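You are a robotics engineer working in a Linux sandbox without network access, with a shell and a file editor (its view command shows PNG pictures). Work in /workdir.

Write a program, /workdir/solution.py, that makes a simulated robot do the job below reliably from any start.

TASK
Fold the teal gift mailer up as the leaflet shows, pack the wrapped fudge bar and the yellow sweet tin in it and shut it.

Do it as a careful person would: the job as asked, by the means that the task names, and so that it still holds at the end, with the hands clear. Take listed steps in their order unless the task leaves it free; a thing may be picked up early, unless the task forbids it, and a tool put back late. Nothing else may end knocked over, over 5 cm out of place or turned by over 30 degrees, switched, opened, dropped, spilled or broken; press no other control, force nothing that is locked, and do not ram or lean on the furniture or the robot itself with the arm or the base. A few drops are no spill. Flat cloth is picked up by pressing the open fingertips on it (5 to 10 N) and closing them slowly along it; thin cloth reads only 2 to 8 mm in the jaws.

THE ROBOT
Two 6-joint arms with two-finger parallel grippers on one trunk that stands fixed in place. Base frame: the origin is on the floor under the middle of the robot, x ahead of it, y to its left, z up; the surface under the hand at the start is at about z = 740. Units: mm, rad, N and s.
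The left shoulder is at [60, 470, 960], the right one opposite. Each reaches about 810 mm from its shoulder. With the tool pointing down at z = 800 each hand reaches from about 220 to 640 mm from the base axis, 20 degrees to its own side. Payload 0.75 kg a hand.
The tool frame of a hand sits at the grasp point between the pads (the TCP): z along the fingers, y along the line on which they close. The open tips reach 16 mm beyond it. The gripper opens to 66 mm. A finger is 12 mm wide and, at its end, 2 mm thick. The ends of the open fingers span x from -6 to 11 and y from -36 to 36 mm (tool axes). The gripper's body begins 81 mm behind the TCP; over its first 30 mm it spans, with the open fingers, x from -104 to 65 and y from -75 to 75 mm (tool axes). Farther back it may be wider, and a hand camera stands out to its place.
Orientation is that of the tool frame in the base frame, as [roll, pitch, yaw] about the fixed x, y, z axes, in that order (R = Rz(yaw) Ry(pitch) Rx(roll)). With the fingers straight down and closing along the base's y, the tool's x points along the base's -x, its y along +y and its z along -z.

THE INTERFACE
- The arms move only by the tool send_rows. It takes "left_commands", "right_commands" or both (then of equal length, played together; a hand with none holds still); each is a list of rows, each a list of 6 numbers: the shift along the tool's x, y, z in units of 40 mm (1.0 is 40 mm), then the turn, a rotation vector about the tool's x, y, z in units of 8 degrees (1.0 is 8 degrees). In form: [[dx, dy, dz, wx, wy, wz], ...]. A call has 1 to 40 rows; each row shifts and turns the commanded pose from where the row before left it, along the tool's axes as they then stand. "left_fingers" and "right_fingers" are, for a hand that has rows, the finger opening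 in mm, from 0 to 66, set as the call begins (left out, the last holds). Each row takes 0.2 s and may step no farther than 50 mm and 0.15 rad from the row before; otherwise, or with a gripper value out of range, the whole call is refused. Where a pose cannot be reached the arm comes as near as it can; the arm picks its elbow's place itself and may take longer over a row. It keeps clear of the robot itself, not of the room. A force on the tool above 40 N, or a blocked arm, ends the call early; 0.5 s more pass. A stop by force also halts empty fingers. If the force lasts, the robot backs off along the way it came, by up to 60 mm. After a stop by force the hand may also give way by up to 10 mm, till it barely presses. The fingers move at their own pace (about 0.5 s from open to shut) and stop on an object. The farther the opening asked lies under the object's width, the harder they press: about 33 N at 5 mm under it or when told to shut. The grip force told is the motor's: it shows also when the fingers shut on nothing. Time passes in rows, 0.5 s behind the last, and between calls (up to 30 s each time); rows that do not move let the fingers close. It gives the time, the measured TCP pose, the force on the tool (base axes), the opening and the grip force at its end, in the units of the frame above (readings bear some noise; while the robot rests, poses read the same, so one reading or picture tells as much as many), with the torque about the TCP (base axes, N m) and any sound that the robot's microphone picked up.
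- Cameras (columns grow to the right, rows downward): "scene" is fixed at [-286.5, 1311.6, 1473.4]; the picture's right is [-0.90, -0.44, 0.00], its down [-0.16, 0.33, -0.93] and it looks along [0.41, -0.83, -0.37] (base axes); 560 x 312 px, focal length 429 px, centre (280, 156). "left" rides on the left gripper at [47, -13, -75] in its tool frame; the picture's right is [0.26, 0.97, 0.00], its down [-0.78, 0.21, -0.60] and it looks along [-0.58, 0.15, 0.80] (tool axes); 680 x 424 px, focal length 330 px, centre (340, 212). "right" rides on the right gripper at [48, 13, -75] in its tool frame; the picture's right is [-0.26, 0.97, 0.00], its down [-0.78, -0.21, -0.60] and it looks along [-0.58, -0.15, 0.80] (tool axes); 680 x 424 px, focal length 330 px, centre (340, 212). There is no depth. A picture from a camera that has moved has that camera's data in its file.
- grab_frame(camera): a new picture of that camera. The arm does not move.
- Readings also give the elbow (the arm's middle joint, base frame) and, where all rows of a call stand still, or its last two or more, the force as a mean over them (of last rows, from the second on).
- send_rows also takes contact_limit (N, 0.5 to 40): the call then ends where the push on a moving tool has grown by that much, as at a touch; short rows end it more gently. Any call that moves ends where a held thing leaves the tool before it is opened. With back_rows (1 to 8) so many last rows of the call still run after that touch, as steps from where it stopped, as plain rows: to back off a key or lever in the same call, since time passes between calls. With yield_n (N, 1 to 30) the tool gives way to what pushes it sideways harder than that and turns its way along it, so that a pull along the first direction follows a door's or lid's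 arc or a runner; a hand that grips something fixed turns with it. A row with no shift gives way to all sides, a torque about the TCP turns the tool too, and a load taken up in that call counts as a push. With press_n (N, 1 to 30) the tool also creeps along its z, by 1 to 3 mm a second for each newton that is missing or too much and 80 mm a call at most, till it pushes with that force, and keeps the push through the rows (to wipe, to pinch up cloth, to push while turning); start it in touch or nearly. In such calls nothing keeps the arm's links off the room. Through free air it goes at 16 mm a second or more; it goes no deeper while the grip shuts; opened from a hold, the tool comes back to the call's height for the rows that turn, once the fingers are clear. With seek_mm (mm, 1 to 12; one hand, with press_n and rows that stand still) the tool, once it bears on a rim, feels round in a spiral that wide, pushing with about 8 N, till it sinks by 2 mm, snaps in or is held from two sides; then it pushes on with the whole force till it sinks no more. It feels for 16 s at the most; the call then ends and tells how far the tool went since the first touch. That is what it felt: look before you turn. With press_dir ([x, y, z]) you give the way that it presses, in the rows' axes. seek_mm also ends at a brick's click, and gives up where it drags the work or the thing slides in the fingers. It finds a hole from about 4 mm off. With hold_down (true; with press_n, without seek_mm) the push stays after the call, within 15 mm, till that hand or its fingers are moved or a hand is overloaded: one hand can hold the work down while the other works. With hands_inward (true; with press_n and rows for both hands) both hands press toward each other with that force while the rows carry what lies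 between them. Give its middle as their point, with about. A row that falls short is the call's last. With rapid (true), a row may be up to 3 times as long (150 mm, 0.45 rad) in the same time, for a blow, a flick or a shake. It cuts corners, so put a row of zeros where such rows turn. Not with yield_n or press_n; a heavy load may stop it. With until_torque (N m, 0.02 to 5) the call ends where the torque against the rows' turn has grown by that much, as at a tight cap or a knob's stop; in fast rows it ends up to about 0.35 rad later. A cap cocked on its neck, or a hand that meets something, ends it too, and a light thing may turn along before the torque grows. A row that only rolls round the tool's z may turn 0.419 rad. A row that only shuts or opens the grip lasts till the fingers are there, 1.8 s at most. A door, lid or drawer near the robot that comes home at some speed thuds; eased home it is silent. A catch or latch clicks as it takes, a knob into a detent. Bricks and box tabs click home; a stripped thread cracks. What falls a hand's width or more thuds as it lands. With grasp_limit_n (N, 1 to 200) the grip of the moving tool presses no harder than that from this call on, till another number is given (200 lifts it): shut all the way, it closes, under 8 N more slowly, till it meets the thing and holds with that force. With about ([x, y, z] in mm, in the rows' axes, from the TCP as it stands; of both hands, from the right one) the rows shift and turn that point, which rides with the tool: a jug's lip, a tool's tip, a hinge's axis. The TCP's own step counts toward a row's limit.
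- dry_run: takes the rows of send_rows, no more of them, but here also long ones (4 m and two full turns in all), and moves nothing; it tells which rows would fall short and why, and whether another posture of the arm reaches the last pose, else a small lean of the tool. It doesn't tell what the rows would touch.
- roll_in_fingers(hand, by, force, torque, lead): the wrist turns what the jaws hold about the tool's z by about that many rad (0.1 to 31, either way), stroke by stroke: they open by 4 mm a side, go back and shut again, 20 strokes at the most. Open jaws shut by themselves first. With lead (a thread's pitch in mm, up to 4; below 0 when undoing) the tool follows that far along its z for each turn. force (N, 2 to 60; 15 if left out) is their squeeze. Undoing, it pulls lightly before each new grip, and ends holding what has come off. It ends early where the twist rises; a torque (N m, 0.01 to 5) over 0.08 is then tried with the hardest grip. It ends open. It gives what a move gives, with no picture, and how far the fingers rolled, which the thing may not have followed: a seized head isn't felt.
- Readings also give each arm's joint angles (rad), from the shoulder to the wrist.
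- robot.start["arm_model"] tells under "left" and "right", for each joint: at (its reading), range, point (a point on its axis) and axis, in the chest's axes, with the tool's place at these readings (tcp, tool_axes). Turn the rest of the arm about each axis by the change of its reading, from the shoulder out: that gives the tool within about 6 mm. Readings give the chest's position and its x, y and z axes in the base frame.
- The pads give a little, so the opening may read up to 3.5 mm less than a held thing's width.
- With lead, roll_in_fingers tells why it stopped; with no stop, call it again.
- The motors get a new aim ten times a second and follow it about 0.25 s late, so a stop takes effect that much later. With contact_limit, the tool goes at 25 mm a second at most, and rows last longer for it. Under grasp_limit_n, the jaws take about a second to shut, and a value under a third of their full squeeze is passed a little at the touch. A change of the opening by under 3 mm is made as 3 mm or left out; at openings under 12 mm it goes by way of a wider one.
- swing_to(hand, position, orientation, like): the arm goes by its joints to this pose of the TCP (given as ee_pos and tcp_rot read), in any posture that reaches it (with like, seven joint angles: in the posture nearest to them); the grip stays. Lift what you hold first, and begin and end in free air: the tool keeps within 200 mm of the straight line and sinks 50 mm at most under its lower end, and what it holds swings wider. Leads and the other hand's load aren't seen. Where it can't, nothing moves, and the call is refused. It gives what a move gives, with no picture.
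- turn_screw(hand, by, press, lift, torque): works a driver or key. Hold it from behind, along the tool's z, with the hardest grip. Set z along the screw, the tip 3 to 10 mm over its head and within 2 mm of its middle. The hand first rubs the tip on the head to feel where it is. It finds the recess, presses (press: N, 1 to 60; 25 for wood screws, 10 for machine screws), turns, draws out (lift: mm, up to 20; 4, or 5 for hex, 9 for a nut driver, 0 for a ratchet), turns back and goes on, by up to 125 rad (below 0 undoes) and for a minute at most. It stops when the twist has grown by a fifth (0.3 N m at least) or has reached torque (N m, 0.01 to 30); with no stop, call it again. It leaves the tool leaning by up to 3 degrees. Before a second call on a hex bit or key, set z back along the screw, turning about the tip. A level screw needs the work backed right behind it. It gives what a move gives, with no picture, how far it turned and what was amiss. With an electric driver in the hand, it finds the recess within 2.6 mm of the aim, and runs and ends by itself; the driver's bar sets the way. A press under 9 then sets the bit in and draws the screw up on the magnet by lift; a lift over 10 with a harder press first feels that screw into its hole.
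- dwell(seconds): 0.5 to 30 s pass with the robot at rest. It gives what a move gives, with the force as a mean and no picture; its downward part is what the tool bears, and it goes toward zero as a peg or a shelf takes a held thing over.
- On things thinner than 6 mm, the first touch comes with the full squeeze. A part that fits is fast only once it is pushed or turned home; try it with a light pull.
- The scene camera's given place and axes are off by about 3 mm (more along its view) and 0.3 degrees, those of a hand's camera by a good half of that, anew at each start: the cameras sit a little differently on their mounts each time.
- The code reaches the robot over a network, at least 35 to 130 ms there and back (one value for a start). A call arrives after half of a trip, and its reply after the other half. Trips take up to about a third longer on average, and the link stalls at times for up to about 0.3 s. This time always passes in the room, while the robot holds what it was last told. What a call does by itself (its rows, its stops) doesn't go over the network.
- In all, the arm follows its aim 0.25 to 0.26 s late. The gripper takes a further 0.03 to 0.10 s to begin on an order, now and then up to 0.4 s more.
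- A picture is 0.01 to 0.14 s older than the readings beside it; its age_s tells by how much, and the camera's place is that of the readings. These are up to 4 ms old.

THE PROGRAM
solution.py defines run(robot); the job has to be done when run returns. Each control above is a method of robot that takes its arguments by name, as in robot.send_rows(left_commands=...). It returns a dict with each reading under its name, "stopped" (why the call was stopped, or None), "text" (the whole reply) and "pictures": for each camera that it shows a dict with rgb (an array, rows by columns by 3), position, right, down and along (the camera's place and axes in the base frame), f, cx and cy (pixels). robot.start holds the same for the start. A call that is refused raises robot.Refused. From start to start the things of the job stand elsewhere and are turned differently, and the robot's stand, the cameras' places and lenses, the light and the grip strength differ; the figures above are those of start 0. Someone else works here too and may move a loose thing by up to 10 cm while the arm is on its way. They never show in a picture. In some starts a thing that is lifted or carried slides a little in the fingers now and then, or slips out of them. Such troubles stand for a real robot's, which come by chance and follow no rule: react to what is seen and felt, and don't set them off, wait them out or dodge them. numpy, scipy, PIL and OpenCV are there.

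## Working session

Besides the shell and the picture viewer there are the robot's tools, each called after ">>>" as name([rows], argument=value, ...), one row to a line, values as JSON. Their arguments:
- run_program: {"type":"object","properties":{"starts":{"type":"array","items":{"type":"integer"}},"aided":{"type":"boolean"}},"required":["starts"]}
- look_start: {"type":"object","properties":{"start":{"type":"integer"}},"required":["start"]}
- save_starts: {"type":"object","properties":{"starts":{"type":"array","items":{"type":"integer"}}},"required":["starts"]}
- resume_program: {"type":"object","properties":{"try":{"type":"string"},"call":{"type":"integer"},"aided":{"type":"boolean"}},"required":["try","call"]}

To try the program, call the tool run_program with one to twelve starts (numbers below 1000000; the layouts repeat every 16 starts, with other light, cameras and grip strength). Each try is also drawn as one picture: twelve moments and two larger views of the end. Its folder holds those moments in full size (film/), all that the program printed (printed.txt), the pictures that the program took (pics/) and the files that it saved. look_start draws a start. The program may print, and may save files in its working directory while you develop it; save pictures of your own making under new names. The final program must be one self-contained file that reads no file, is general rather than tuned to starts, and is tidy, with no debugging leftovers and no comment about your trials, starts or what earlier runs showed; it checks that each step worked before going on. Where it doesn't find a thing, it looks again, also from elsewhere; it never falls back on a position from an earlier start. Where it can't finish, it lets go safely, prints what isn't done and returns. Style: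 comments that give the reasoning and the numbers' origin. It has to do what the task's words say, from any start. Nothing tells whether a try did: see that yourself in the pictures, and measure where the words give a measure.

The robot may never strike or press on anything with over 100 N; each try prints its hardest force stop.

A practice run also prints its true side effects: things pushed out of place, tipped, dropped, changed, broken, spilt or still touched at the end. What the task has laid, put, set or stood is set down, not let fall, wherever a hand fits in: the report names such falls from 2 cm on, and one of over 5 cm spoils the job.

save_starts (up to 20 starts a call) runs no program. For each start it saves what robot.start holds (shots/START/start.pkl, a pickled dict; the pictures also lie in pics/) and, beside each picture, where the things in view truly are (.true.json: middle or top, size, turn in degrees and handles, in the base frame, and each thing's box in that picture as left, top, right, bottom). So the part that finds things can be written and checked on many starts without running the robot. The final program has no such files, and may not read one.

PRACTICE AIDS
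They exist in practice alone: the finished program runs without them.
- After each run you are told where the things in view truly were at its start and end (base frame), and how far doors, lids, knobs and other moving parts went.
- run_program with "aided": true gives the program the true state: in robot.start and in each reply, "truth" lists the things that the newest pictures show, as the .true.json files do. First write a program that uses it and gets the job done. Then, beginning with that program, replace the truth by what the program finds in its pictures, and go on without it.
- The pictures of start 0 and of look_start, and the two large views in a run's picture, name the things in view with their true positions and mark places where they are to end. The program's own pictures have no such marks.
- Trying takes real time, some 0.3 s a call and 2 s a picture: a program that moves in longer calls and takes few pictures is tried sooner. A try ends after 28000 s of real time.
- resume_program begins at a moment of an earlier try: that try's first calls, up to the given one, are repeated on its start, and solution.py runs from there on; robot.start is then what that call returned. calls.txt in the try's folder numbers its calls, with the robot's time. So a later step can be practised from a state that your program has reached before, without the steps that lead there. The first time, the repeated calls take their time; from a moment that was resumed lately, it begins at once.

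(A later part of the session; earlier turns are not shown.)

```bash
cd /workdir && cat src/e_model.py src/f_route.py src/g_work.py
```

```text
# ---------------------------------------------------------------- the mailer as hinged panels

WALL, SIDE, EAR = 53.5, 88.3, 85.0       # creases of front and back wall (x), side walls and ears (y)
HEIGHT = 60.7                            # from the floor's crease to the next one


def make_panels():
    """name: (parent, a point of the crease, the direction away from it, outline), all on the flat blank."""
    def whole(half):
        return half + [(x, -y) for x, y in half[::-1]]

    panels = {
        "floor": (None, (0, 0), (1, 0), whole([(WALL, SIDE), (-WALL, SIDE)])),
        "front": ("floor", (-WALL, 0), (-1, 0), whole([(-WALL, EAR), (-114.2, EAR), (-114.2, 10), (-107, 7), (-104, 1)])),
        "back": ("floor", (WALL, 0), (1, 0), whole([(114.2, EAR), (WALL, EAR)])),
        "lid": ("back", (114.2, 0), (1, 0), whole([(217.7, 76.7), (114.2, 76.7)])),
        "tuck": ("lid", (217.7, 0), (1, 0), whole([(272, 50), (270.3, 58), (265.6, 65.1), (258.4, 69.8), (250, 71.5), (217.7, 71.5)])),
    }
    ear = [(56.5, EAR), (112, EAR), (111, 109), (97.5, 133), (60, 133), (56.5, 129)]
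    sides = {
        "outer": ("floor", SIDE, [(-54.3, SIDE), (54.3, SIDE), (54.3, 149.3), (-54.3, 149.3)]),
        "top": ("outer", 149.3, [(-50.3, 149.3), (50.3, 149.3), (50.3, 156.1), (-50.3, 156.1)]),
        "inner": ("top", 156.1, [(-50.3, 156.1), (50.3, 156.1), (48, 215), (-48, 215)]),
        "front ear": ("front", EAR, [(-x, y) for x, y in ear]),
        "back ear": ("back", EAR, ear),
        "wing": ("lid", 76.7, [(117.5, 76.7), (211.5, 76.7), (194, 128), (161.5, 128), (150, 120.5), (140, 113),
                               (130, 103), (122, 91), (118, 80)]),
    }
    for side in (1, -1):
        for name, (parent, crease, outline) in sides.items():
            panels[name, side] = (parent if parent in panels else (parent, side), (0, side * crease), (0, side),
                                  [(x, side * y) for x, y in outline])
    return {name: (parent, vec(*point, CARD / 2), vec(*out, 0), np.array([(x, y, CARD / 2) for x, y in outline]))
            for name, (parent, point, out, outline) in panels.items()}


PANELS = make_panels()


class Mailer:
    """Where the mailer stands, and how far each panel is folded up from its parent (degrees)."""

    def __init__(self, pose, angles=None):
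        self.pose = pose
        self.angles = {name: 0.0 for name in PANELS if name != "floor"}
        self.angles.update(angles or {})

    def folded(self, angles):
        return Mailer(self.pose, {**self.angles, **angles})

    def frame(self, name):
        """The pose that takes a panel's points on the flat blank to where they are now."""
        parent, crease, out, _ = PANELS[name]
        if parent is None:
            return self.pose
        turn = rot(np.cross(out, UP) * np.radians(self.angles[name]))
        return self.frame(parent) @ Pose(crease - turn @ crease, turn)

    def on(self, name, radius, along=0.0, off=0.0):
        """A point of a panel: so far from its crease, along the crease's x or y, and off its outer face."""
        _, crease, out, _ = PANELS[name]
        return self.frame(name) @ (crease + out * radius + np.abs(np.cross(out, UP)) * along - UP * (off + CARD / 2))


# ---------------------------------------------------------------- ways through free air

def block(x, y, z, pose=Pose((0, 0, 0), np.eye(3))):
    """An obstacle: its inverse frame and its lower and upper corner."""
    return (pose.inv(), *np.array([x, y, z], float).T)


FAR = 2000
ROOM = [block((-FAR, FAR), (-FAR, FAR), (0, TABLE + 20)),               # the work top with what lies flat on it
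        block((-FAR, 165), (-FAR, FAR), (0, 835)),                      # the robot's platform
        block((745, FAR), (-FAR, FAR), (0, FAR)),                       # the wall
        block((680, FAR), (225, FAR), (0, 885)),                        # the window sill
        block((0, FAR), (-FAR, -305), (-FAR, 340), Pose((400, 0, TABLE), ry(31)))]     # the leaflet's corner
LEVER = vec(450, 500, 400, 150, 220, 100)      # mm that the hand sweeps for a radian of each joint


def balls(hand, q, opening):
    """Centres and radii of balls that cover a hand and its arm, from the task sheet's measures."""
    tool, joints, _ = hand.chain.links(q + hand.zero)
    parts = [(2, sign * (opening / 2 + y), z, r) for sign in (1, -1)
             for y, z, r in ((1, 11, 6), (4, 0, 8), (8, -16, 13), (12, -36, 19), (16, -60, 26))]
    parts += [(-4, y, -96, 29) for y in (-56, -28, 0, 28, 56)]
    parts += [(0, 0, -145, 40), (0, 0, -200, 40), (-81, 0, -110, 36), (-45, 0, -120, 22), (53, -13 * hand.side, -86, 20)]
    parts = np.array(parts, float)
    arm = np.vstack([np.linspace(joints[4], joints[2], 7)[1:], np.linspace(joints[2], joints[1], 5)[1:-1]])
    return np.vstack([tool @ parts[:, :3], arm]) + hand.shift, np.r_[parts[:, 3], [35] * len(arm)]


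def obstacles(box):
    """The room and the mailer's panels, as arrays for clearance()."""
    blocks = list(ROOM)
    for name in PANELS if box else ():
        outline = PANELS[name][3]
        blocks.append((box.frame(name).inv(), outline.min(0), outline.max(0)))
    return [np.array(column) for column in zip(*((b.R, b.p, lo, hi) for b, lo, hi in blocks))]


def clearance(own, blocks, other):
    """The least distance of an arm's balls from the blocks and from the other arm's balls."""
    centres, radii = own
    R, p, lo, hi = blocks
    local = R @ centres.T + p[..., None]
    outside = np.maximum(lo[..., None] - local, local - hi[..., None])
    distance = np.linalg.norm(np.maximum(outside, 0), axis=1) + np.minimum(outside.max(1), 0)
    between = np.linalg.norm(centres[:, None] - other[0], axis=2) - other[1] - 10
    return min((distance - radii).min(), (between.min(1) - radii).min())


def route(rig, hand, tip, opening, margin=25):
    """Key poses to tip that keep a margin from everything: a random tree search in joint space."""
    goal, err = hand.solve(tip)
    if err > 3:
        raise Failed("the %s hand cannot reach %s" % (hand.name, np.round(tip.p)))
    other = rig.other(hand)
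    blocks, other = obstacles(rig.box), balls(other, other.aim, other.opening)
    ends = np.array([hand.aim, goal])
    room = np.array([clearance(balls(hand, q, opening), blocks, other) for q in ends])

    def length(d):
        return np.linalg.norm(d * LEVER, axis=-1)

    def linked(a, b):
        for u in random.permutation(np.linspace(0, 1, int(length(b - a) / 15) + 2)[1:]):
            q = a + (b - a) * u
            # close to its ends the way may be as tight as they are
            if clearance(balls(hand, q, opening), blocks, other) < min(margin, *(room - 2 + 0.12 * length(ends - q))):
                return False
        return True

    def nearest(tree, q):
        return tree[int(np.argmin(length(np.array([way[-1] for way in tree]) - q)))]

    random = np.random.default_rng(0)
    trees, found = [[[q]] for q in ends], linked(*ends) and list(ends)
    for i in range(0 if found else 3000):
        q = ends[0] + (ends[1] - ends[0]) * random.uniform(-0.1, 1.1) + random.normal(size=6) * vec(.4, .35, .45, .4, .4, .5)
        q = np.clip(q, *hand.chain.range.T)
        q[[2, 4]] = np.maximum(q[[2, 4]], 0.35)           # off the stretched elbow and the straight wrist
        way = nearest(trees[i % 2], q)
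        q = way[-1] + (q - way[-1]) * min(1, random.uniform(30, 200) / length(q - way[-1]))
        if linked(way[-1], q):
            trees[i % 2].append(way + [q])
            rest = nearest(trees[1 - i % 2], q)
            if linked(q, rest[-1]):
                found = (way + [q] + rest[::-1])[::1 - 2 * (i % 2)]
                break
    if not found:
        raise Failed("no free way for the %s hand" % hand.name)
    poses = []
    while len(found) > 1:
        last = next(k for k in range(len(found) - 1, 0, -1) if k == 1 or linked(found[0], found[k]))
        count = int(np.abs(found[last] - found[0]).max() / 0.08) + 2
        poses += [hand.tip(q) for q in np.linspace(found[0], found[last], count)[1:]]
        found = found[last:]
    return poses[:-1] + [tip]


def travel(rig, poses, fingers=None):
    """Through free air to {hand: pose}, one hand after the other."""
    fingers = fingers or {}

    def room_at_goal(hand):
        other = rig.other(hand)
        return clearance(balls(hand, hand.solve(poses[hand])[0], 66), obstacles(None), balls(other, other.aim, 66))

    for hand in sorted(poses, key=lambda h: room_at_goal(h) < 25):
        opening = {hand: fingers[hand]} if hand in fingers else {}
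        way = route(rig, hand, poses[hand], max([hand.opening, *opening.values()]))
        if not rig.move({hand: way}, 170, opening, free=True, rest=1):
            raise Failed("the %s hand met something on its way" % hand.name)


# ---------------------------------------------------------------- basic moves on the mailer

def leaning(azimuth, tilt, roll=0):
    """Tool axes of a hand that leans by tilt toward an azimuth.

    With roll 0 the fingers are abreast and the camera is below; with roll +-90 one lies over the other.
    """
    return rz(azimuth - 180) @ ry(-tilt) @ DOWN @ rz(roll)


def stacked(azimuth, tilt, camera=180):
    """One finger over the other, with the camera toward an azimuth. Also the lower finger's sign."""
    roll = 90 if sind(camera - azimuth) * (leaning(0, 0, 90)[1, 0]) > 0 else -90
    return leaning(azimuth, tilt, roll), int(np.sign(leaning(0, 0, roll)[0, 1]))


def finger_at(point, R, sign, opening):
    """The pose that puts the tip of one finger (sign: its side along the tool's y) at a point."""
    return Pose(np.asarray(point, float) - R[:, 1] * sign * opening / 2, R)


def steps(first, last, size=5):
    return np.linspace(first, last, int(np.ceil(abs(last - first) / size)) + 1)


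def press(rig, poses, force=12.0):
    """Come straight down on the card at {hand: pose} and lean on it."""
    rig.place({h: p.moved(UP * 8) for h, p in poses.items()}, 100, fingers={h: 0 for h in poses}, within=2)
    rig.move({h: [p, h.loaded(p, -UP * force)] for h, p in poses.items()}, 25)


def let_go(rig, hands, rise=40):
    """Take the load off first, so that the card isn't dragged."""
    rig.move({h: [h.tip(), h.tip().moved(UP * 10), h.tip().moved(UP * rise)] for h in hands}, 60)


def curl(rig, hand, box, name, length, along, angle=32, weight=22, squeeze=12, camera=180):
    """Bend a flat panel up: one finger stands behind its crease, the other squeezes its edge, and the hand rocks."""
    _, _, out, _ = PANELS[name]
    out = box.pose.R @ out
    azimuth = np.degrees(np.arctan2(out[1], out[0]))
    span = min(length + 7, 66)
    edge = box.pose @ (Mailer(flat(0, 0, 0)).on(name, length - 2, along) - UP * TABLE)
    foot = edge - out * span + UP * CARD
    R, outer = stacked(azimuth, 4.5, camera)
    start = finger_at(edge + out * 7, R, outer, span)

    def rocked(tilt, force):
        R = stacked(azimuth, tilt, camera)[0]
        return hand.loaded(finger_at(foot, R, -outer, span), -UP * force, foot)

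    travel(rig, {hand: start.moved(UP * 60)}, {hand: span})
    rig.place({hand: start.moved(UP * 6)}, 80)
    # The outer finger comes down on the table and nudges the blank, so it is sure to lie against the edge.
    rig.move({hand: [start, start.moved(-out * 8), hand.loaded(finger_at(edge, stacked(azimuth, 2.5, camera)[0], outer, span), -UP * weight)]}, 25)
    say(rig, 'down', box.pose, [hand])
    rig.move({hand: rocked(2, weight)}, fingers={hand: span - 12}, rest=3, grasp_limit_n=squeeze)
    width = hand.opening
    rig.move({hand: [rocked(a, weight) for a in steps(2, -angle)[1:]]}, 60, rest=3)
    say(rig, 'curled', box.pose, [hand]); print(width, hand.opening, rig.reply[hand.name + '_grip_force'], end=' ')
    held = hand.opening > span - 9
    rig.move({hand: rocked(-angle, 3)}, fingers={hand: 66}, rest=2, grasp_limit_n=200)
    let_go(rig, [hand], 50)
    say(rig, 'free', box.pose, [hand])
    return held


def sweep(box, name, keys, azimuth, opening=0, camera=180):
    """Poses that keep the lower fingertip on a panel's outer face, through (angle, radius, along, tilt) keys."""
    poses = []
    for a, b in zip(np.array(keys, float), np.array(keys[1:], float)):
        for u in np.linspace(0, 1, int(abs(b[0] - a[0]) / 5) + 2)[1:]:
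            angle, radius, along, tilt = a + (b - a) * u
            R, lower = stacked(azimuth, tilt, camera)
            poses.append(finger_at(box.folded({name: angle}).on(name, radius, along, 0 if opening else 1), R, lower, opening))
    return poses


def raise_back(rig, box):
    left, right = rig.hands
    yaw = box.pose.yaw()
    hold = Pose(box.pose @ (15, 0, CARD), stacked(-88, 48)[0])
    R, lower = stacked(88, 60)
    start = finger_at(box.pose @ (280, 10, 4.5), R, lower, 66)
    travel(rig, {right: hold.moved(UP * 60), left: start.moved(UP * 50)}, {left: 66, right: 0})
    press(rig, {right: hold}, 16)
    rig.place({left: start}, 80)
    rig.move({left: [finger_at(box.pose @ p, R, lower, 66) for p in ((266, 10, 4.5), (240, 10, 10))]}, 40)
    say(rig, 'under', box.pose, [left, right])
    keys = [(3, 186, 10, 60), (15, 188, 10, 60), (30, 190, 10, 58), (50, 192, 10, 55), (75, 194, 10, 50), (100, 195, 10, 45), (112, 195, 10, 45)]
    for a, b in zip(keys, keys[1:]):
        rig.move({left: sweep(box, "back", [a, b], 88, 66)}, 60); say(rig, str(b), box.pose, [left])
    dwell(rig, 10)
    rig.move({left: sweep(box, "back", [keys[-1], keys[-2], keys[-3], (45, 200, 10, 55), (40, 240, 10, 55)], 88, 66)}, 100)
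    say(rig, 'off', box.pose, [left, right])
    let_go(rig, [right], 30)


def felt_angle(hand, box, name, opening, sign):
    """The angle of a panel whose outer face touches this fingertip."""
    _, crease, out, _ = PANELS[name]
    tip = hand.tip() @ (0, sign * opening / 2, 0)
    d = box.folded({name: 0}).frame(name).inv() @ tip - crease
    return np.degrees(np.arctan2(d[2], d @ out) + (CARD / 2 + (0 if opening else 1)) / np.hypot(d[2], d @ out))


def overfold(rig, hand, holder, box, name, key, azimuth, opening=0, goal=144):
    """Push a panel on from key till it is felt to be at its goal; the soft arms give way by up to 25 degrees."""
    lower, held, key = stacked(azimuth, key[3])[1], holder.tip().p, list(key)
    for _ in range(4):
        shifted = Mailer(box.pose.moved((holder.tip().p - held) * (1, 1, 0)), box.angles)
        short = goal - felt_angle(hand, shifted, name, opening, lower)
        say(rig, 'short %.0f' % short, box.pose, [hand, holder])
        if short < 1.5 or key[0] >= goal + 25:
            break
        last, key = key, [min(key[0] + short + 2, goal + 25)] + key[1:]
        rig.move({hand: sweep(box, name, [last, key], azimuth, opening)}, 40, rest=1)
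    dwell(rig, 2)
    return key


def crease_back(rig, box):
    left, right = rig.hands
    yaw = box.pose.yaw()
    hold = Pose(box.pose @ (-50, -80, CARD), leaning(yaw - 140, 45, 105))
    keys = [(35, 200, -40, 70), (40, 140, -50, 70), (60, 125, -55, 70), (80, 80, -55, 65), (100, 50, -55, 55), (135, 50, -55, 45)]
    travel(rig, {right: hold.moved(UP * 50), left: sweep(box, "back", keys[:1] * 2, 88)[0]}, {left: 0, right: 0})
    press(rig, {right: hold}, 20)
    rig.move({left: sweep(box, "back", keys, 88)}, 70)
    key = overfold(rig, left, right, box, "back", keys[-1], 88)
    rig.move({left: sweep(box, "back", [key, (90, 48, -55, 55), (25, 110, -55, 55)], 88)}, 80)
    say(rig, 'off', box.pose, [left, right])
    let_go(rig, [left, right], 60)
    say(rig, 'back', box.pose, [left])


def raise_front(rig, box):
    left, right = rig.hands
    yaw = box.pose.yaw()
    hold = Pose(box.pose @ (18, 75, CARD), leaning(yaw + 90, 40, 90))
    azimuth = -85
    R, lower = stacked(azimuth, 60)
    start = finger_at(box.pose @ (-122, 45, 4.5), R, lower, 66)
    travel(rig, {left: hold.moved(UP * 70), right: start.moved(UP * 50)}, {left: 0, right: 66})
    press(rig, {left: hold}, 20)
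    rig.place({right: start}, 80)
    rig.move({right: [finger_at(box.pose @ p, R, lower, 66) for p in ((-108, 45, 4.5), (-98, 45, 8))]}, 40)
    keys = [(10, 45, 45, 60), (30, 47, 45, 60), (60, 48, 45, 60), (90, 48, 45, 55), (135, 48, 45, 50)]
    for a, b in zip(keys, keys[1:]):
        say(rig, str(a), box.pose, [left, right])
        rig.move({right: sweep(box, "front", [a, b], azimuth, 66)}, 50)
    key = overfold(rig, right, left, box, "front", keys[-1], azimuth, 66)
    rig.move({right: sweep(box, "front", [key, (90, 50, 45, 50), (50, 70, 45, 50)], azimuth, 66)}, 80)
    let_go(rig, [left, right], 70)
    say(rig, 'front', box.pose, [right])


def front_grip(hand, box, lean=32, along=38, depth=30):
    """The pose that pinches the standing front wall from above, leaning to the hand's own side."""
    wall = box.frame("front")
    # On the flat blank the fingers would lie level, pointing at the crease.
    R = wall.R @ ry(-90) @ rz(90 * hand.side) @ DOWN @ ry(lean)
    return Pose(box.on("front", HEIGHT - depth, hand.side * along, -CARD / 2), R)


def take_front(rig, hand, box):
    grip = front_grip(hand, box.folded({'front': 88}))
    above = grip.moved(-grip.R[:, 2] * 60)
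    travel(rig, {hand: above}, {hand: 34})
    rig.place({hand: grip}, 80)
    rig.grip({hand: 0}, 4)
    return box.pose.inv() @ grip


def drop_front(rig, hand):
    rig.grip({hand: 30}, 3)
    rig.move({hand: hand.goal().moved(-hand.goal().R[:, 2] * 60)}, 100, free=True)


def turn_box(rig, hand, box, goal):
    grip = take_front(rig, hand, box)
    say(rig, 'gripped', box.pose, [hand]); print(hand.opening)
    rig.place({hand: [box.pose.toward(goal, u).moved(UP * 2) @ grip for u in np.linspace(0, 1, 12)] + [goal @ grip]}, 100)
    box.pose = goal
    say(rig, 'turned', box.pose, [hand])
    return grip


def fold_ear(rig, hand, box, wall, goal=158):
    name, back = (wall + " ear", hand.side), 1 if wall == "back" else -1

    def path(*keys):
        poses = []
        for angle in steps(*keys):
            radius, height, tilt, azimuth = (np.interp(angle, (-42, 0, 90, 150), v) for v in (
                (50, 38, 37, 37), (32, 30, 18, 14), (58, 58, 52, 50), (92, 95, 100, 90 + 18 * back)))
            poses += sweep(box, name, [(angle, radius, back * (WALL + height), tilt)] * 2, box.pose.yaw() + hand.side * azimuth, 0, 0)
        return poses

    start = path(-42, -42)[0]
    travel(rig, {hand: start.moved(-start.R[:, 2] * 35)}, {hand: 0})
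    rig.place({hand: start}, 80)
    keys = (-42, 10, 60, 100, goal)
    for a, b in zip(keys, keys[1:]):
        rig.move({hand: path(a, b)}, 50)
        say(rig, str(b), box.pose, [hand])
    away = path(goal, 60)
    rig.move({hand: away + [away[-1].moved(-start.R[:, 2] * 50)]}, 80)
    say(rig, 'ear', box.pose, rig.hands)


def raise_side(rig, hand, box):
    holder, side = rig.other(hand), hand.side
    grip, azimuth = holder.goal(), box.pose.yaw() + side * 90
    R, lower = stacked(azimuth, 60, 0)
    start = finger_at(box.pose @ (0, side * 232, 5), R, lower, 66)
    travel(rig, {hand: start.moved(UP * 40)}, {hand: 66})
    rig.place({hand: start}, 60)
    edge = box.pose @ Pose((0, -side * SIDE, 0), np.eye(3))
    rig.move({holder: edge @ Pose((0, 0, 1), rx(side * 5)) @ edge.inv() @ grip}, 40)
    say(rig, 'lifted', box.pose, rig.hands)
    rig.move({hand: [finger_at(box.pose @ (0, side * y, z), R, lower, 66) for y, z in ((210, 5), (190, 9))]}, 40)
    say(rig, 'under', box.pose, rig.hands)
    rig.move({holder: [grip, holder.loaded(grip, -UP * 14)]}, 30)
    keys = [(5, 102, 0, 60), (30, 104, 0, 60), (60, 106, 0, 60), (90, 106, 0, 60), (115, 106, 0, 60)]
    for a, b in zip(keys, keys[1:]):
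        say(rig, str(a[0]), box.pose, [hand])
        rig.move({hand: sweep(box, ("outer", side), [a, b], azimuth, 66, 0)}, 60)
    say(rig, 'up', box.pose, [hand])
    rig.move({hand: sweep(box, ("outer", side), [keys[-1], (60, 112, 0, 60), (45, 160, 0, 60)], azimuth, 66, 0)}, 80)
    say(rig, 'side', box.pose, [hand])


def roll_side(rig, hand, box):
    side = hand.side

    def pose(y, z, tilt, opening):
        R, lower = stacked(box.pose.yaw() + side * 90, tilt, 0)
        return finger_at(box.pose @ (-2, side * y, z), R @ ry(7), -lower, opening)

    travel(rig, {hand: pose(190, 80, 15, 55)}, {hand: 55})
    rig.move({hand: [pose(*key, 55) for key in ((140, 96, 19), (100, 104, 24), (70, 100, 26), (48, 84, 28), (42, 68, 28))]}, 70)
    for key in (42, 46, 15, 50), (50, 30, 0, 40), (61, 32, 0, 29), (71, 36, 0, 19), (80, 38, 0, 10):
        say(rig, str(key), box.pose, [hand])
        rig.move({hand: pose(*key)}, 50, {hand: key[3]})
    rig.grip({hand: 0}, 3)
    say(rig, 'pinched', box.pose, rig.hands); print(hand.opening)
    grip, top = hand.tip(), box.pose @ Pose((0, side * 90, 62), np.eye(3))
    for tilt in 16, 22:
        tilted = top @ Pose((0, 0, 0), rx(side * tilt)) @ top.inv() @ grip
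        rig.move({hand: hand.loaded(tilted, -UP * 12)}, 40, rest=2)
        say(rig, 'tilted', box.pose, [hand])
        if "click" in rig.reply["text"]:
            break
    rig.move({hand: tilted}, 30)
    rig.move({hand: [pose(70, 45, 0, 30), pose(70, 85, 0, 30)]}, 80, {hand: 30})
    say(rig, 'open', box.pose, [hand])


def press_top(rig, hand, box):
    on = Pose(box.pose @ (-2, hand.side * 85, 63), stacked(box.pose.yaw() + hand.side * 90, 0, 0)[0] @ ry(7))
    press(rig, {hand: on.moved(UP * 3)}, 22)
    say(rig, 'pressed', box.pose, [hand])
    let_go(rig, [hand])
    say(rig, 'off', box.pose, [hand])


def stand_back(rig, hand, box, goal=97):
    """Bring back wall and lid upright with the pad of an open finger, reaching in behind the wing."""
    def pose(angle):
        R = leaning(box.pose.yaw() + hand.side * 90, 70)
        return finger_at(box.folded({"back": angle}).on("lid", 65, hand.side * 66), R, hand.side, 66)

    start = pose(box.angles["back"] - 14)
    travel(rig, {hand: start.moved(-start.R[:, 2] * 85)}, {hand: 66})
    rig.move({hand: [start] + [pose(a) for a in steps(box.angles["back"] - 14, goal)]}, 70, rest=1)
    say(rig, 'stood', box.pose, [hand])
    rig.move({hand: [pose(70), pose(70).moved(-start.R[:, 2] * 85)]}, 90)
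    say(rig, 'off', box.pose, [hand])
```

```bash
cd /workdir && cat src/dev.py exp/lib.py exp/e8.py exp/e13.py exp/e14.py exp/e15.py exp/e16.py exp/e17.py exp/e18.py build.py
```

```text
# ======== development harness
import pickle, copy, os
MOCK = False
np.set_printoptions(suppress=True, linewidth=200, precision=1)
SHORT = {'front wall':'FW','back wall':'BW','lid':'LID','tuck flap':'TF','outer wall':'O','wall top':'T','inner wall':'I','front ear':'FE','back ear':'BE','lid wing':'W'}
ORDER = 'FW BW LID TF lO lT lI lFE lBE lW rO rT rI rFE rBE rW'.split()
class Spy:
    """counts calls, keeps the state after each for resuming, logs the truth"""
    def __init__(s, robot, n=0):
        s.robot, s.start, s.Refused, s.n, s.states, s.rig, s.truth, s.log, s.pics = robot, robot.start, robot.Refused, n, {}, None, robot.start.get('truth'), [], []
    def __getattr__(s, name):
        f = getattr(s.robot, name)
        def call(**k):
            r = f(**k); s.n += 1
            if r.get('truth'): s.truth = r['truth']
            if r.get('stopped'): print('   STOP', s.n, r['stopped'][:150])
            for line in r['text'].splitlines():
                if any(w in line for w in ('sound', 'heard', 'short', 'click', 'thud', 'micro')): print('   ', s.n, line[:200])
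            s.log.append((s.n, name, dict({a: b for a, b in r.items() if a not in ('pictures', 'text')}, cmd={h.name: (h.command.p, h.command.R, h.aim.copy(), h.way.copy(), h.sag.copy()) for h in s.rig.hands})))
            if name == 'grab_frame': s.pics.append((s.n, k['camera'], {a: b for a, b in r['pictures'][k['camera']].items()}, s.truth))
            return r
        return call
def angles(truth):
    out = {}
    for t in truth or []:
        if 'now' in t:
            n = t['name'].replace('teal gift mailer ', ''); p = ''
            if n.startswith(('left', 'right')): p, n = n[0], n.split(' ', 1)[1]
            out[p + SHORT[n]] = t['now']
    return out
def true_box(truth):
    m = [t for t in truth or [] if t['name'] == 'teal gift mailer']
    return m[0] if m else None
def say(rig, tag='', box=None, hands=()):
    s = rig.robot; a = angles(s.truth); m = true_box(s.truth)
    line = '%d %s' % (s.n, tag)
    for h in hands: line += ' %s%s e%s' % (h.name[0], (box.inv() @ h.tip().p).round().astype(int), (box.R.T @ h.error()).round().astype(int))
    seen = s.__dict__.setdefault('seen', {}); new = [k for k in ORDER if k in a and abs(a[k] - seen.get(k, 0)) > 1]; seen.update({k: a[k] for k in new})
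    line += ' | ' + ' '.join('%s %.0f' % (k, a[k]) for k in new)
    if m: line += ' | %d,%d,%d' % (m['centre'][0], m['centre'][1], m['yaw'] + 90) + (' tilt %s' % m['tilt'] if m['tilt'] else '')
    print(line)
KEYS = {'FW':'front','BW':'back','LID':'lid','TF':'tuck'}
for _p,_s in (('l',1),('r',-1)):
    for _k,_n in (('O','outer'),('T','top'),('I','inner'),('FE','front ear'),('BE','back ear'),('W','wing')): KEYS[_p+_k]=(_n,_s)
ALONG = {'front ear':-84,'back ear':84,'wing':166}
def short(n):
    n = n.replace('teal gift mailer ', ''); p = ''
    if n.startswith(('left', 'right')): p, n = n[0], n.split(' ', 1)[1]
    return p + SHORT[n]
def true_mailer(truth, last):
    """the true mailer in the true base frame"""
    m = last.folded({KEYS[k]: v for k, v in angles(truth).items()}); m.pose = flat(0,0,0); A=[];B=[]
    known = {KEYS[k] for k in angles(truth)} | {'floor'}
    for t in truth:
        if t['name']=='teal gift mailer': A.append((0,0)); B.append(t['centre'][:2]); yaw=t['yaw']+90
        elif 'pivot' in t:
            n=KEYS[short(t['name'])]; p=PANELS[n][0]; ok=True
            while p: ok&=p in known; p=PANELS[p][0]
            if ok: A.append(m.on(n,0,ALONG.get(n[0],0),-CARD/2)[:2]); B.append(t['pivot'][:2])
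    if len(A)<3: return None
    A,B=np.array(A,float),np.array(B,float); a,b=A-A.mean(0),B-B.mean(0)
    yaw=np.degrees(np.arctan2((a[:,0]*b[:,1]-a[:,1]*b[:,0]).sum(),(a*b).sum()))
    m.pose=flat(*(B.mean(0)-rz(yaw)[:2,:2]@A.mean(0)),yaw); return m
def gauge(rig, pose):
    rig.right.gauge = pose @ true_mailer(rig.robot.truth, Mailer(pose)).pose.inv() if not MOCK else None
def cheat(rig, box):
    rig.box = box
    if MOCK: return box
    m = true_mailer(rig.robot.truth, box)
    if m is None: print('no truth'); return box
    m.pose = rig.right.gauge @ m.pose; rig.box = m; return m
def true_thing(rig, word):
    if MOCK: return flat(*{'fudge':(305,221,-18),'tin':(497,180,-5)}[word])
    for log in rig.robot.log[::-1]+[(0,0,rig.robot.start)]:
        for t in log[2].get('truth') or []:
            if word in t['name']: return rig.right.gauge @ flat(*t['centre'][:2], t['yaw'])
def mark(rig, name, **extra):
    s = rig.robot
    s.states[name] = copy.deepcopy(dict(n=s.n, hands=[{k: (dict(v.__dict__) if isinstance(v, (Pose, Chain)) else v) for k, v in h.__dict__.items()} for h in rig.hands], extra=extra))
    print('mark', name, s.n)
def plain(x):
    if isinstance(x, Pose): return {'__pose__': (x.p, x.R)}
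    if isinstance(x, Hand): return x.name
    if isinstance(x, Mailer): return {'__mailer__': (plain(x.pose), x.angles)}
    if isinstance(x, dict): return {k: plain(v) for k, v in x.items()}
    if isinstance(x, (list, tuple)): return type(x)(plain(v) for v in x)
    return x
def unplain(x):
    if isinstance(x, dict) and '__mailer__' in x: return Mailer(unplain(x['__mailer__'][0]), x['__mailer__'][1])
    if isinstance(x, dict): return Pose(*x['__pose__']) if '__pose__' in x else {k: unplain(v) for k, v in x.items()}
    if isinstance(x, (list, tuple)): return type(x)(unplain(v) for v in x)
    return x
def restore(robot, st):
    rig = Rig.__new__(Rig); rig.robot = Spy(robot, st['n']); hs = []
    for d in st['hands']:
        h = Hand.__new__(Hand)
        for k, v in d.items():
            if k == 'chain': c = Chain.__new__(Chain); c.__dict__.update(v); v = c
            elif isinstance(v, dict) and set(v) == {'p', 'R'}: v = Pose(v['p'], v['R'])
            setattr(h, k, v)
        hs.append(h)
    rig.left, rig.right = rig.hands = tuple(hs); rig.reply = robot.start; rig.box = st['extra'].get('box')
    return rig, st['extra']
def run(robot):
    import traceback, base64
    if STATE: rig, extra = restore(robot, unplain(pickle.loads(base64.b64decode(STATE))))
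    else: rig, extra = Rig(Spy(robot)), {}
    rig.robot.rig = rig
    try: experiment(rig, **extra)
    except Exception: print(traceback.format_exc()[-900:])
    pickle.dump(plain(rig.robot.states), open('states.pkl', 'wb'))
    pickle.dump((rig.robot.log, rig.robot.pics), open('log.pkl', 'wb'))
def dwell(rig, s):
    if not MOCK: rig.take(rig.robot.dwell(seconds=s))
def carry(rig, box, goal, spots, lean=25):
    keys=lambda h,p,z: Pose(p@(*spots[h],CARD+z), leaning(h.side*110,lean))
    travel(rig,{h:keys(h,box.pose,60) for h in spots},{h:0 for h in spots})
    press(rig,{h:keys(h,box.pose,0) for h in spots},5)
    way=[box.pose.toward(goal,u) for u in np.linspace(0,1,20)]
    rig.move({h:[h.loaded(keys(h,b,0),3*unit(keys(h,b,0).p-keys(h,a,0).p)-5*UP) for a,b in zip(way,way[1:])] for h in spots},80)
    say(rig,'carried',goal,list(spots))
    let_go(rig,list(spots),60)
    box.pose=goal
def shift_thing(rig,thing,to,width,limit):
    L=rig.left
    g=lambda p,z: Pose(p@(0,0,z),p.R@ry(0)@DOWN)
    travel(rig,{L:g(thing,60)},{L:66})
    rig.place({L:g(thing,4)},60)
    rig.grip({L:0},8,grasp_limit_n=limit); print(L.opening,rig.reply['left_grip_force'])
    rig.move({L:[g(thing,15),g(to,15)]},120)
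    rig.move({L:g(to,4)},30)
    rig.grip({L:66},3,grasp_limit_n=200)
    rig.move({L:g(to,70)},100)
def view(rig,hand,box,target,az,dist=260,tilt=0):
    travel(rig,{hand:viewpoint(hand,box.pose@target,leaning(az,tilt),dist)})
    rig.look(hand); return cheat(rig,box)
def carry(rig, box, goal, spots, lean=25):
    keys=lambda h,p,z: Pose(p@(*spots[h],CARD+z), leaning(h.side*110,lean))
    travel(rig,{h:keys(h,box.pose,60) for h in spots},TABLE+80,{h:0 for h in spots})
    press(rig,{h:keys(h,box.pose,0) for h in spots},0,5)
    say(rig,'pressed',box.pose,list(spots))
    rig.move({h:[keys(h,box.pose.toward(goal,u),-5) for u in np.linspace(0,1,20)] for h in spots},60)
    say(rig,'carried',goal,list(spots))
    let_go(rig,list(spots),60)
    box.pose=goal
def shift_thing(rig,thing,to,width,limit):
    L=rig.left
    g=lambda p,z: Pose(p@(0,0,z),p.R@ry(0)@DOWN)
    travel(rig,{L:g(thing,60)},TABLE+70,{L:66})
    rig.place({L:g(thing,4)},60)
    rig.grip({L:0},8,grasp_limit_n=limit); print(L.opening,rig.reply['left_grip_force'])
    rig.move({L:[g(thing,15),g(to,15)]},120)
    rig.move({L:g(to,4)},30)
    rig.grip({L:66},3,grasp_limit_n=200)
    rig.move({L:g(to,70)},100)
def view(rig,hand,box,target,az,dist=260,tilt=0):
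    travel(rig,{hand:viewpoint(hand,box.pose@target,leaning(az,tilt),dist)},TABLE+90)
    rig.look(hand); return cheat(rig,box)
def experiment(rig):
    L,R=rig.hands
    box=survey(rig); travel(rig,{L:parked(L)})
    travel(rig,{R:overlook(R,box@(30,0,0),330)}); rig.look(R)
    gauge(rig,box); box=Mailer(box); mark(rig,'cal',box=box)
    travel(rig,{R:parked(R)})
    shift_thing(rig,true_thing(rig,'tin'),flat(550,320,0),46,15)
    shift_thing(rig,true_thing(rig,'fudge'),flat(265,310,0),36,4)
    mark(rig,'cleared',box=box)
    travel(rig,{L:parked(L)})
    carry(rig,box,flat(390,-50,5),{R:(0,0)},15)
    travel(rig,{R:Pose(box.pose@(-60,-110,80),leaning(-110,25))})
    box=cheat(rig,box)
    for i in range(3):
        carry(rig,box,flat(390,-30,90),{L:(90,110),R:(-90,-110)})
        travel(rig,{L:parked(L)})
        box=view(rig,R,box,(0,0,0),-130,300,-15); print(box.pose.p,box.pose.yaw())
        if abs(box.pose.yaw()-90)<8: break
    mark(rig,'turned',box=box)
    travel(rig,{R:parked(R)})
    hold=Pose(box.pose@(32,0,CARD),leaning(box.pose.yaw(),40))
    travel(rig,{L:hold.moved(UP*60)},TABLE+80)
    press(rig,{L:hold},60)
    box=view(rig,R,box,(-60,0,0),-100,260,0); say(rig,'held',box.pose,[L])
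    mark(rig,'held',box=box)
    lift_edge(rig,R,box,'front',HEIGHT,22)
    rig.look(R)
    mark(rig,'lifted',box=box)
def experiment(rig,box):
    L,R=rig.hands
    travel(rig,{R:parked(R)})
    shift_thing(rig,true_thing(rig,'fudge'),flat(255,295,-90),36,3)
    shift_thing(rig,true_thing(rig,'tin'),flat(335,310,-90),46,15)
    travel(rig,{L:parked(L)})
    carry(rig,box,flat(410,-40,10),{R:(30,0)},15)
    box=view(rig,R,box,(0,0,0),-130,300,-15)
    for i in range(3):
        carry(rig,box,flat(420,-30,75),{L:(90,110),R:(-90,-110)})
        travel(rig,{L:parked(L)})
        box=view(rig,R,box,(0,0,0),-130,300,-15); print(box.pose.p,box.pose.yaw())
        if abs(box.pose.yaw()-75)<6: break
    mark(rig,'site',box=box)
    curl(rig,L,box,'tuck',54.3,0)
    box=cheat(rig,box)
    mark(rig,'tuck',box=box)
    raise_back(rig,box)
    mark(rig,'back',box=box)
def experiment(rig,box):
    L,R=rig.hands
    for _ in range(3):
        ok=curl(rig,L,box,'tuck',54.3,0)
        box=cheat(rig,box)
        if ok: break
    mark(rig,'tuck',box=box)
    raise_back(rig,box)
    box=cheat(rig,box)
    mark(rig,'raised',box=box)
    crease_back(rig,box)
    mark(rig,'back',box=box)
def experiment(rig,box):
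    L,R=rig.hands
    box=cheat(rig,box)
    for _ in range(3):
        ok=curl(rig,R,box,'front',52,0,27)
        box=cheat(rig,box)
        if ok: break
    mark(rig,'curled',box=box)
    crease_back(rig,box)
    box=cheat(rig,box)
    if MOCK: box=box.folded({'back':84})
    travel(rig,{L:Pose((330,230,900),leaning(100,20))},TABLE+100)
    mark(rig,'back',box=box)
    raise_front(rig,box)
    box=cheat(rig,box)
    if MOCK: box=box.folded({'front':84})
    mark(rig,'front',box=box)
    travel(rig,{L:parked(L)},TABLE+100)
    grip=turn_box(rig,R,box,flat(400,-20,0))
    rig.look(L)
    mark(rig,'turned',box=box,grip=grip)
def experiment(rig,box):
    L,R=rig.hands
    box=cheat(rig,box)
    raise_front(rig,box)
    box=cheat(rig,box)
    if MOCK: rig.box=box=box.folded({'front':84})
    mark(rig,'front',box=box)
    travel(rig,{L:parked(L)})
    grip=turn_box(rig,R,box,flat(400,-20,0))
    rig.look(L)
    mark(rig,'turned',box=box,grip=grip)
def experiment(rig,box):
    L,R=rig.hands
    box=cheat(rig,box)
    rig.place({R:front_grip(R,box.folded({'front':87}))},30,within=2)
    stand_back(rig,L,box)
    box=cheat(rig,box)
    raise_side(rig,L,box)
    box=cheat(rig,box)
    if MOCK: rig.box=box=box.folded({('outer',1):55})
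    mark(rig,'side',box=box)
    roll_side(rig,L,box)
    mark(rig,'rolled',box=box)
def experiment(rig,box):
    L,R=rig.hands
    box=cheat(rig,box)
    roll_side(rig,L,box)
    box=cheat(rig,box)
    if MOCK: rig.box=box=box.folded({('outer',1):90,('top',1):90,('inner',1):90})
    press_top(rig,L,box)
    rig.move({R:R.tip()},30)
    drop_front(rig,R)
    travel(rig,{R:parked(R)}); box=cheat(rig,box); say(rig,'free',box.pose)
    mark(rig,'left',box=box)
    turn_box(rig,L,box,flat(380,75,0))
    box=cheat(rig,box)
    for wall in ('front','back'):
        fold_ear(rig,R,box,wall)
        box=cheat(rig,box)
        if MOCK: rig.box=box=box.folded({(wall+' ear',-1):77})
    mark(rig,'ears',box=box)
    raise_side(rig,R,box)
    box=cheat(rig,box)
    if MOCK: rig.box=box=box.folded({('outer',-1):45})
    mark(rig,'side',box=box)
    roll_side(rig,R,box)
    box=cheat(rig,box)
    press_top(rig,R,box)
    mark(rig,'rolled',box=box)
#!/usr/bin/env python3
"""build.py exp.py [run mark]: solution.py = library + harness + experiment"""
import sys,glob,pickle,base64
src=''.join(open(f).read() for f in sorted(glob.glob('/workdir/src/[a-z]_*.py')))
state=''
if len(sys.argv)>2:
    d=glob.glob('/workdir/runs/'+sys.argv[2]+'*')[0]
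    st=pickle.load(open(d+'/states.pkl','rb'))[sys.argv[3]]; state=base64.b64encode(pickle.dumps(st)).decode(); print('resume',d.split('/')[-1],st['n'])
open('/workdir/solution.py','w').write(src+open('/workdir/src/dev.py').read()+'STATE=%r\n'%state+open('/workdir/exp/lib.py').read()+open(sys.argv[1]).read())
compile(open('/workdir/solution.py').read(),'s','exec')
```

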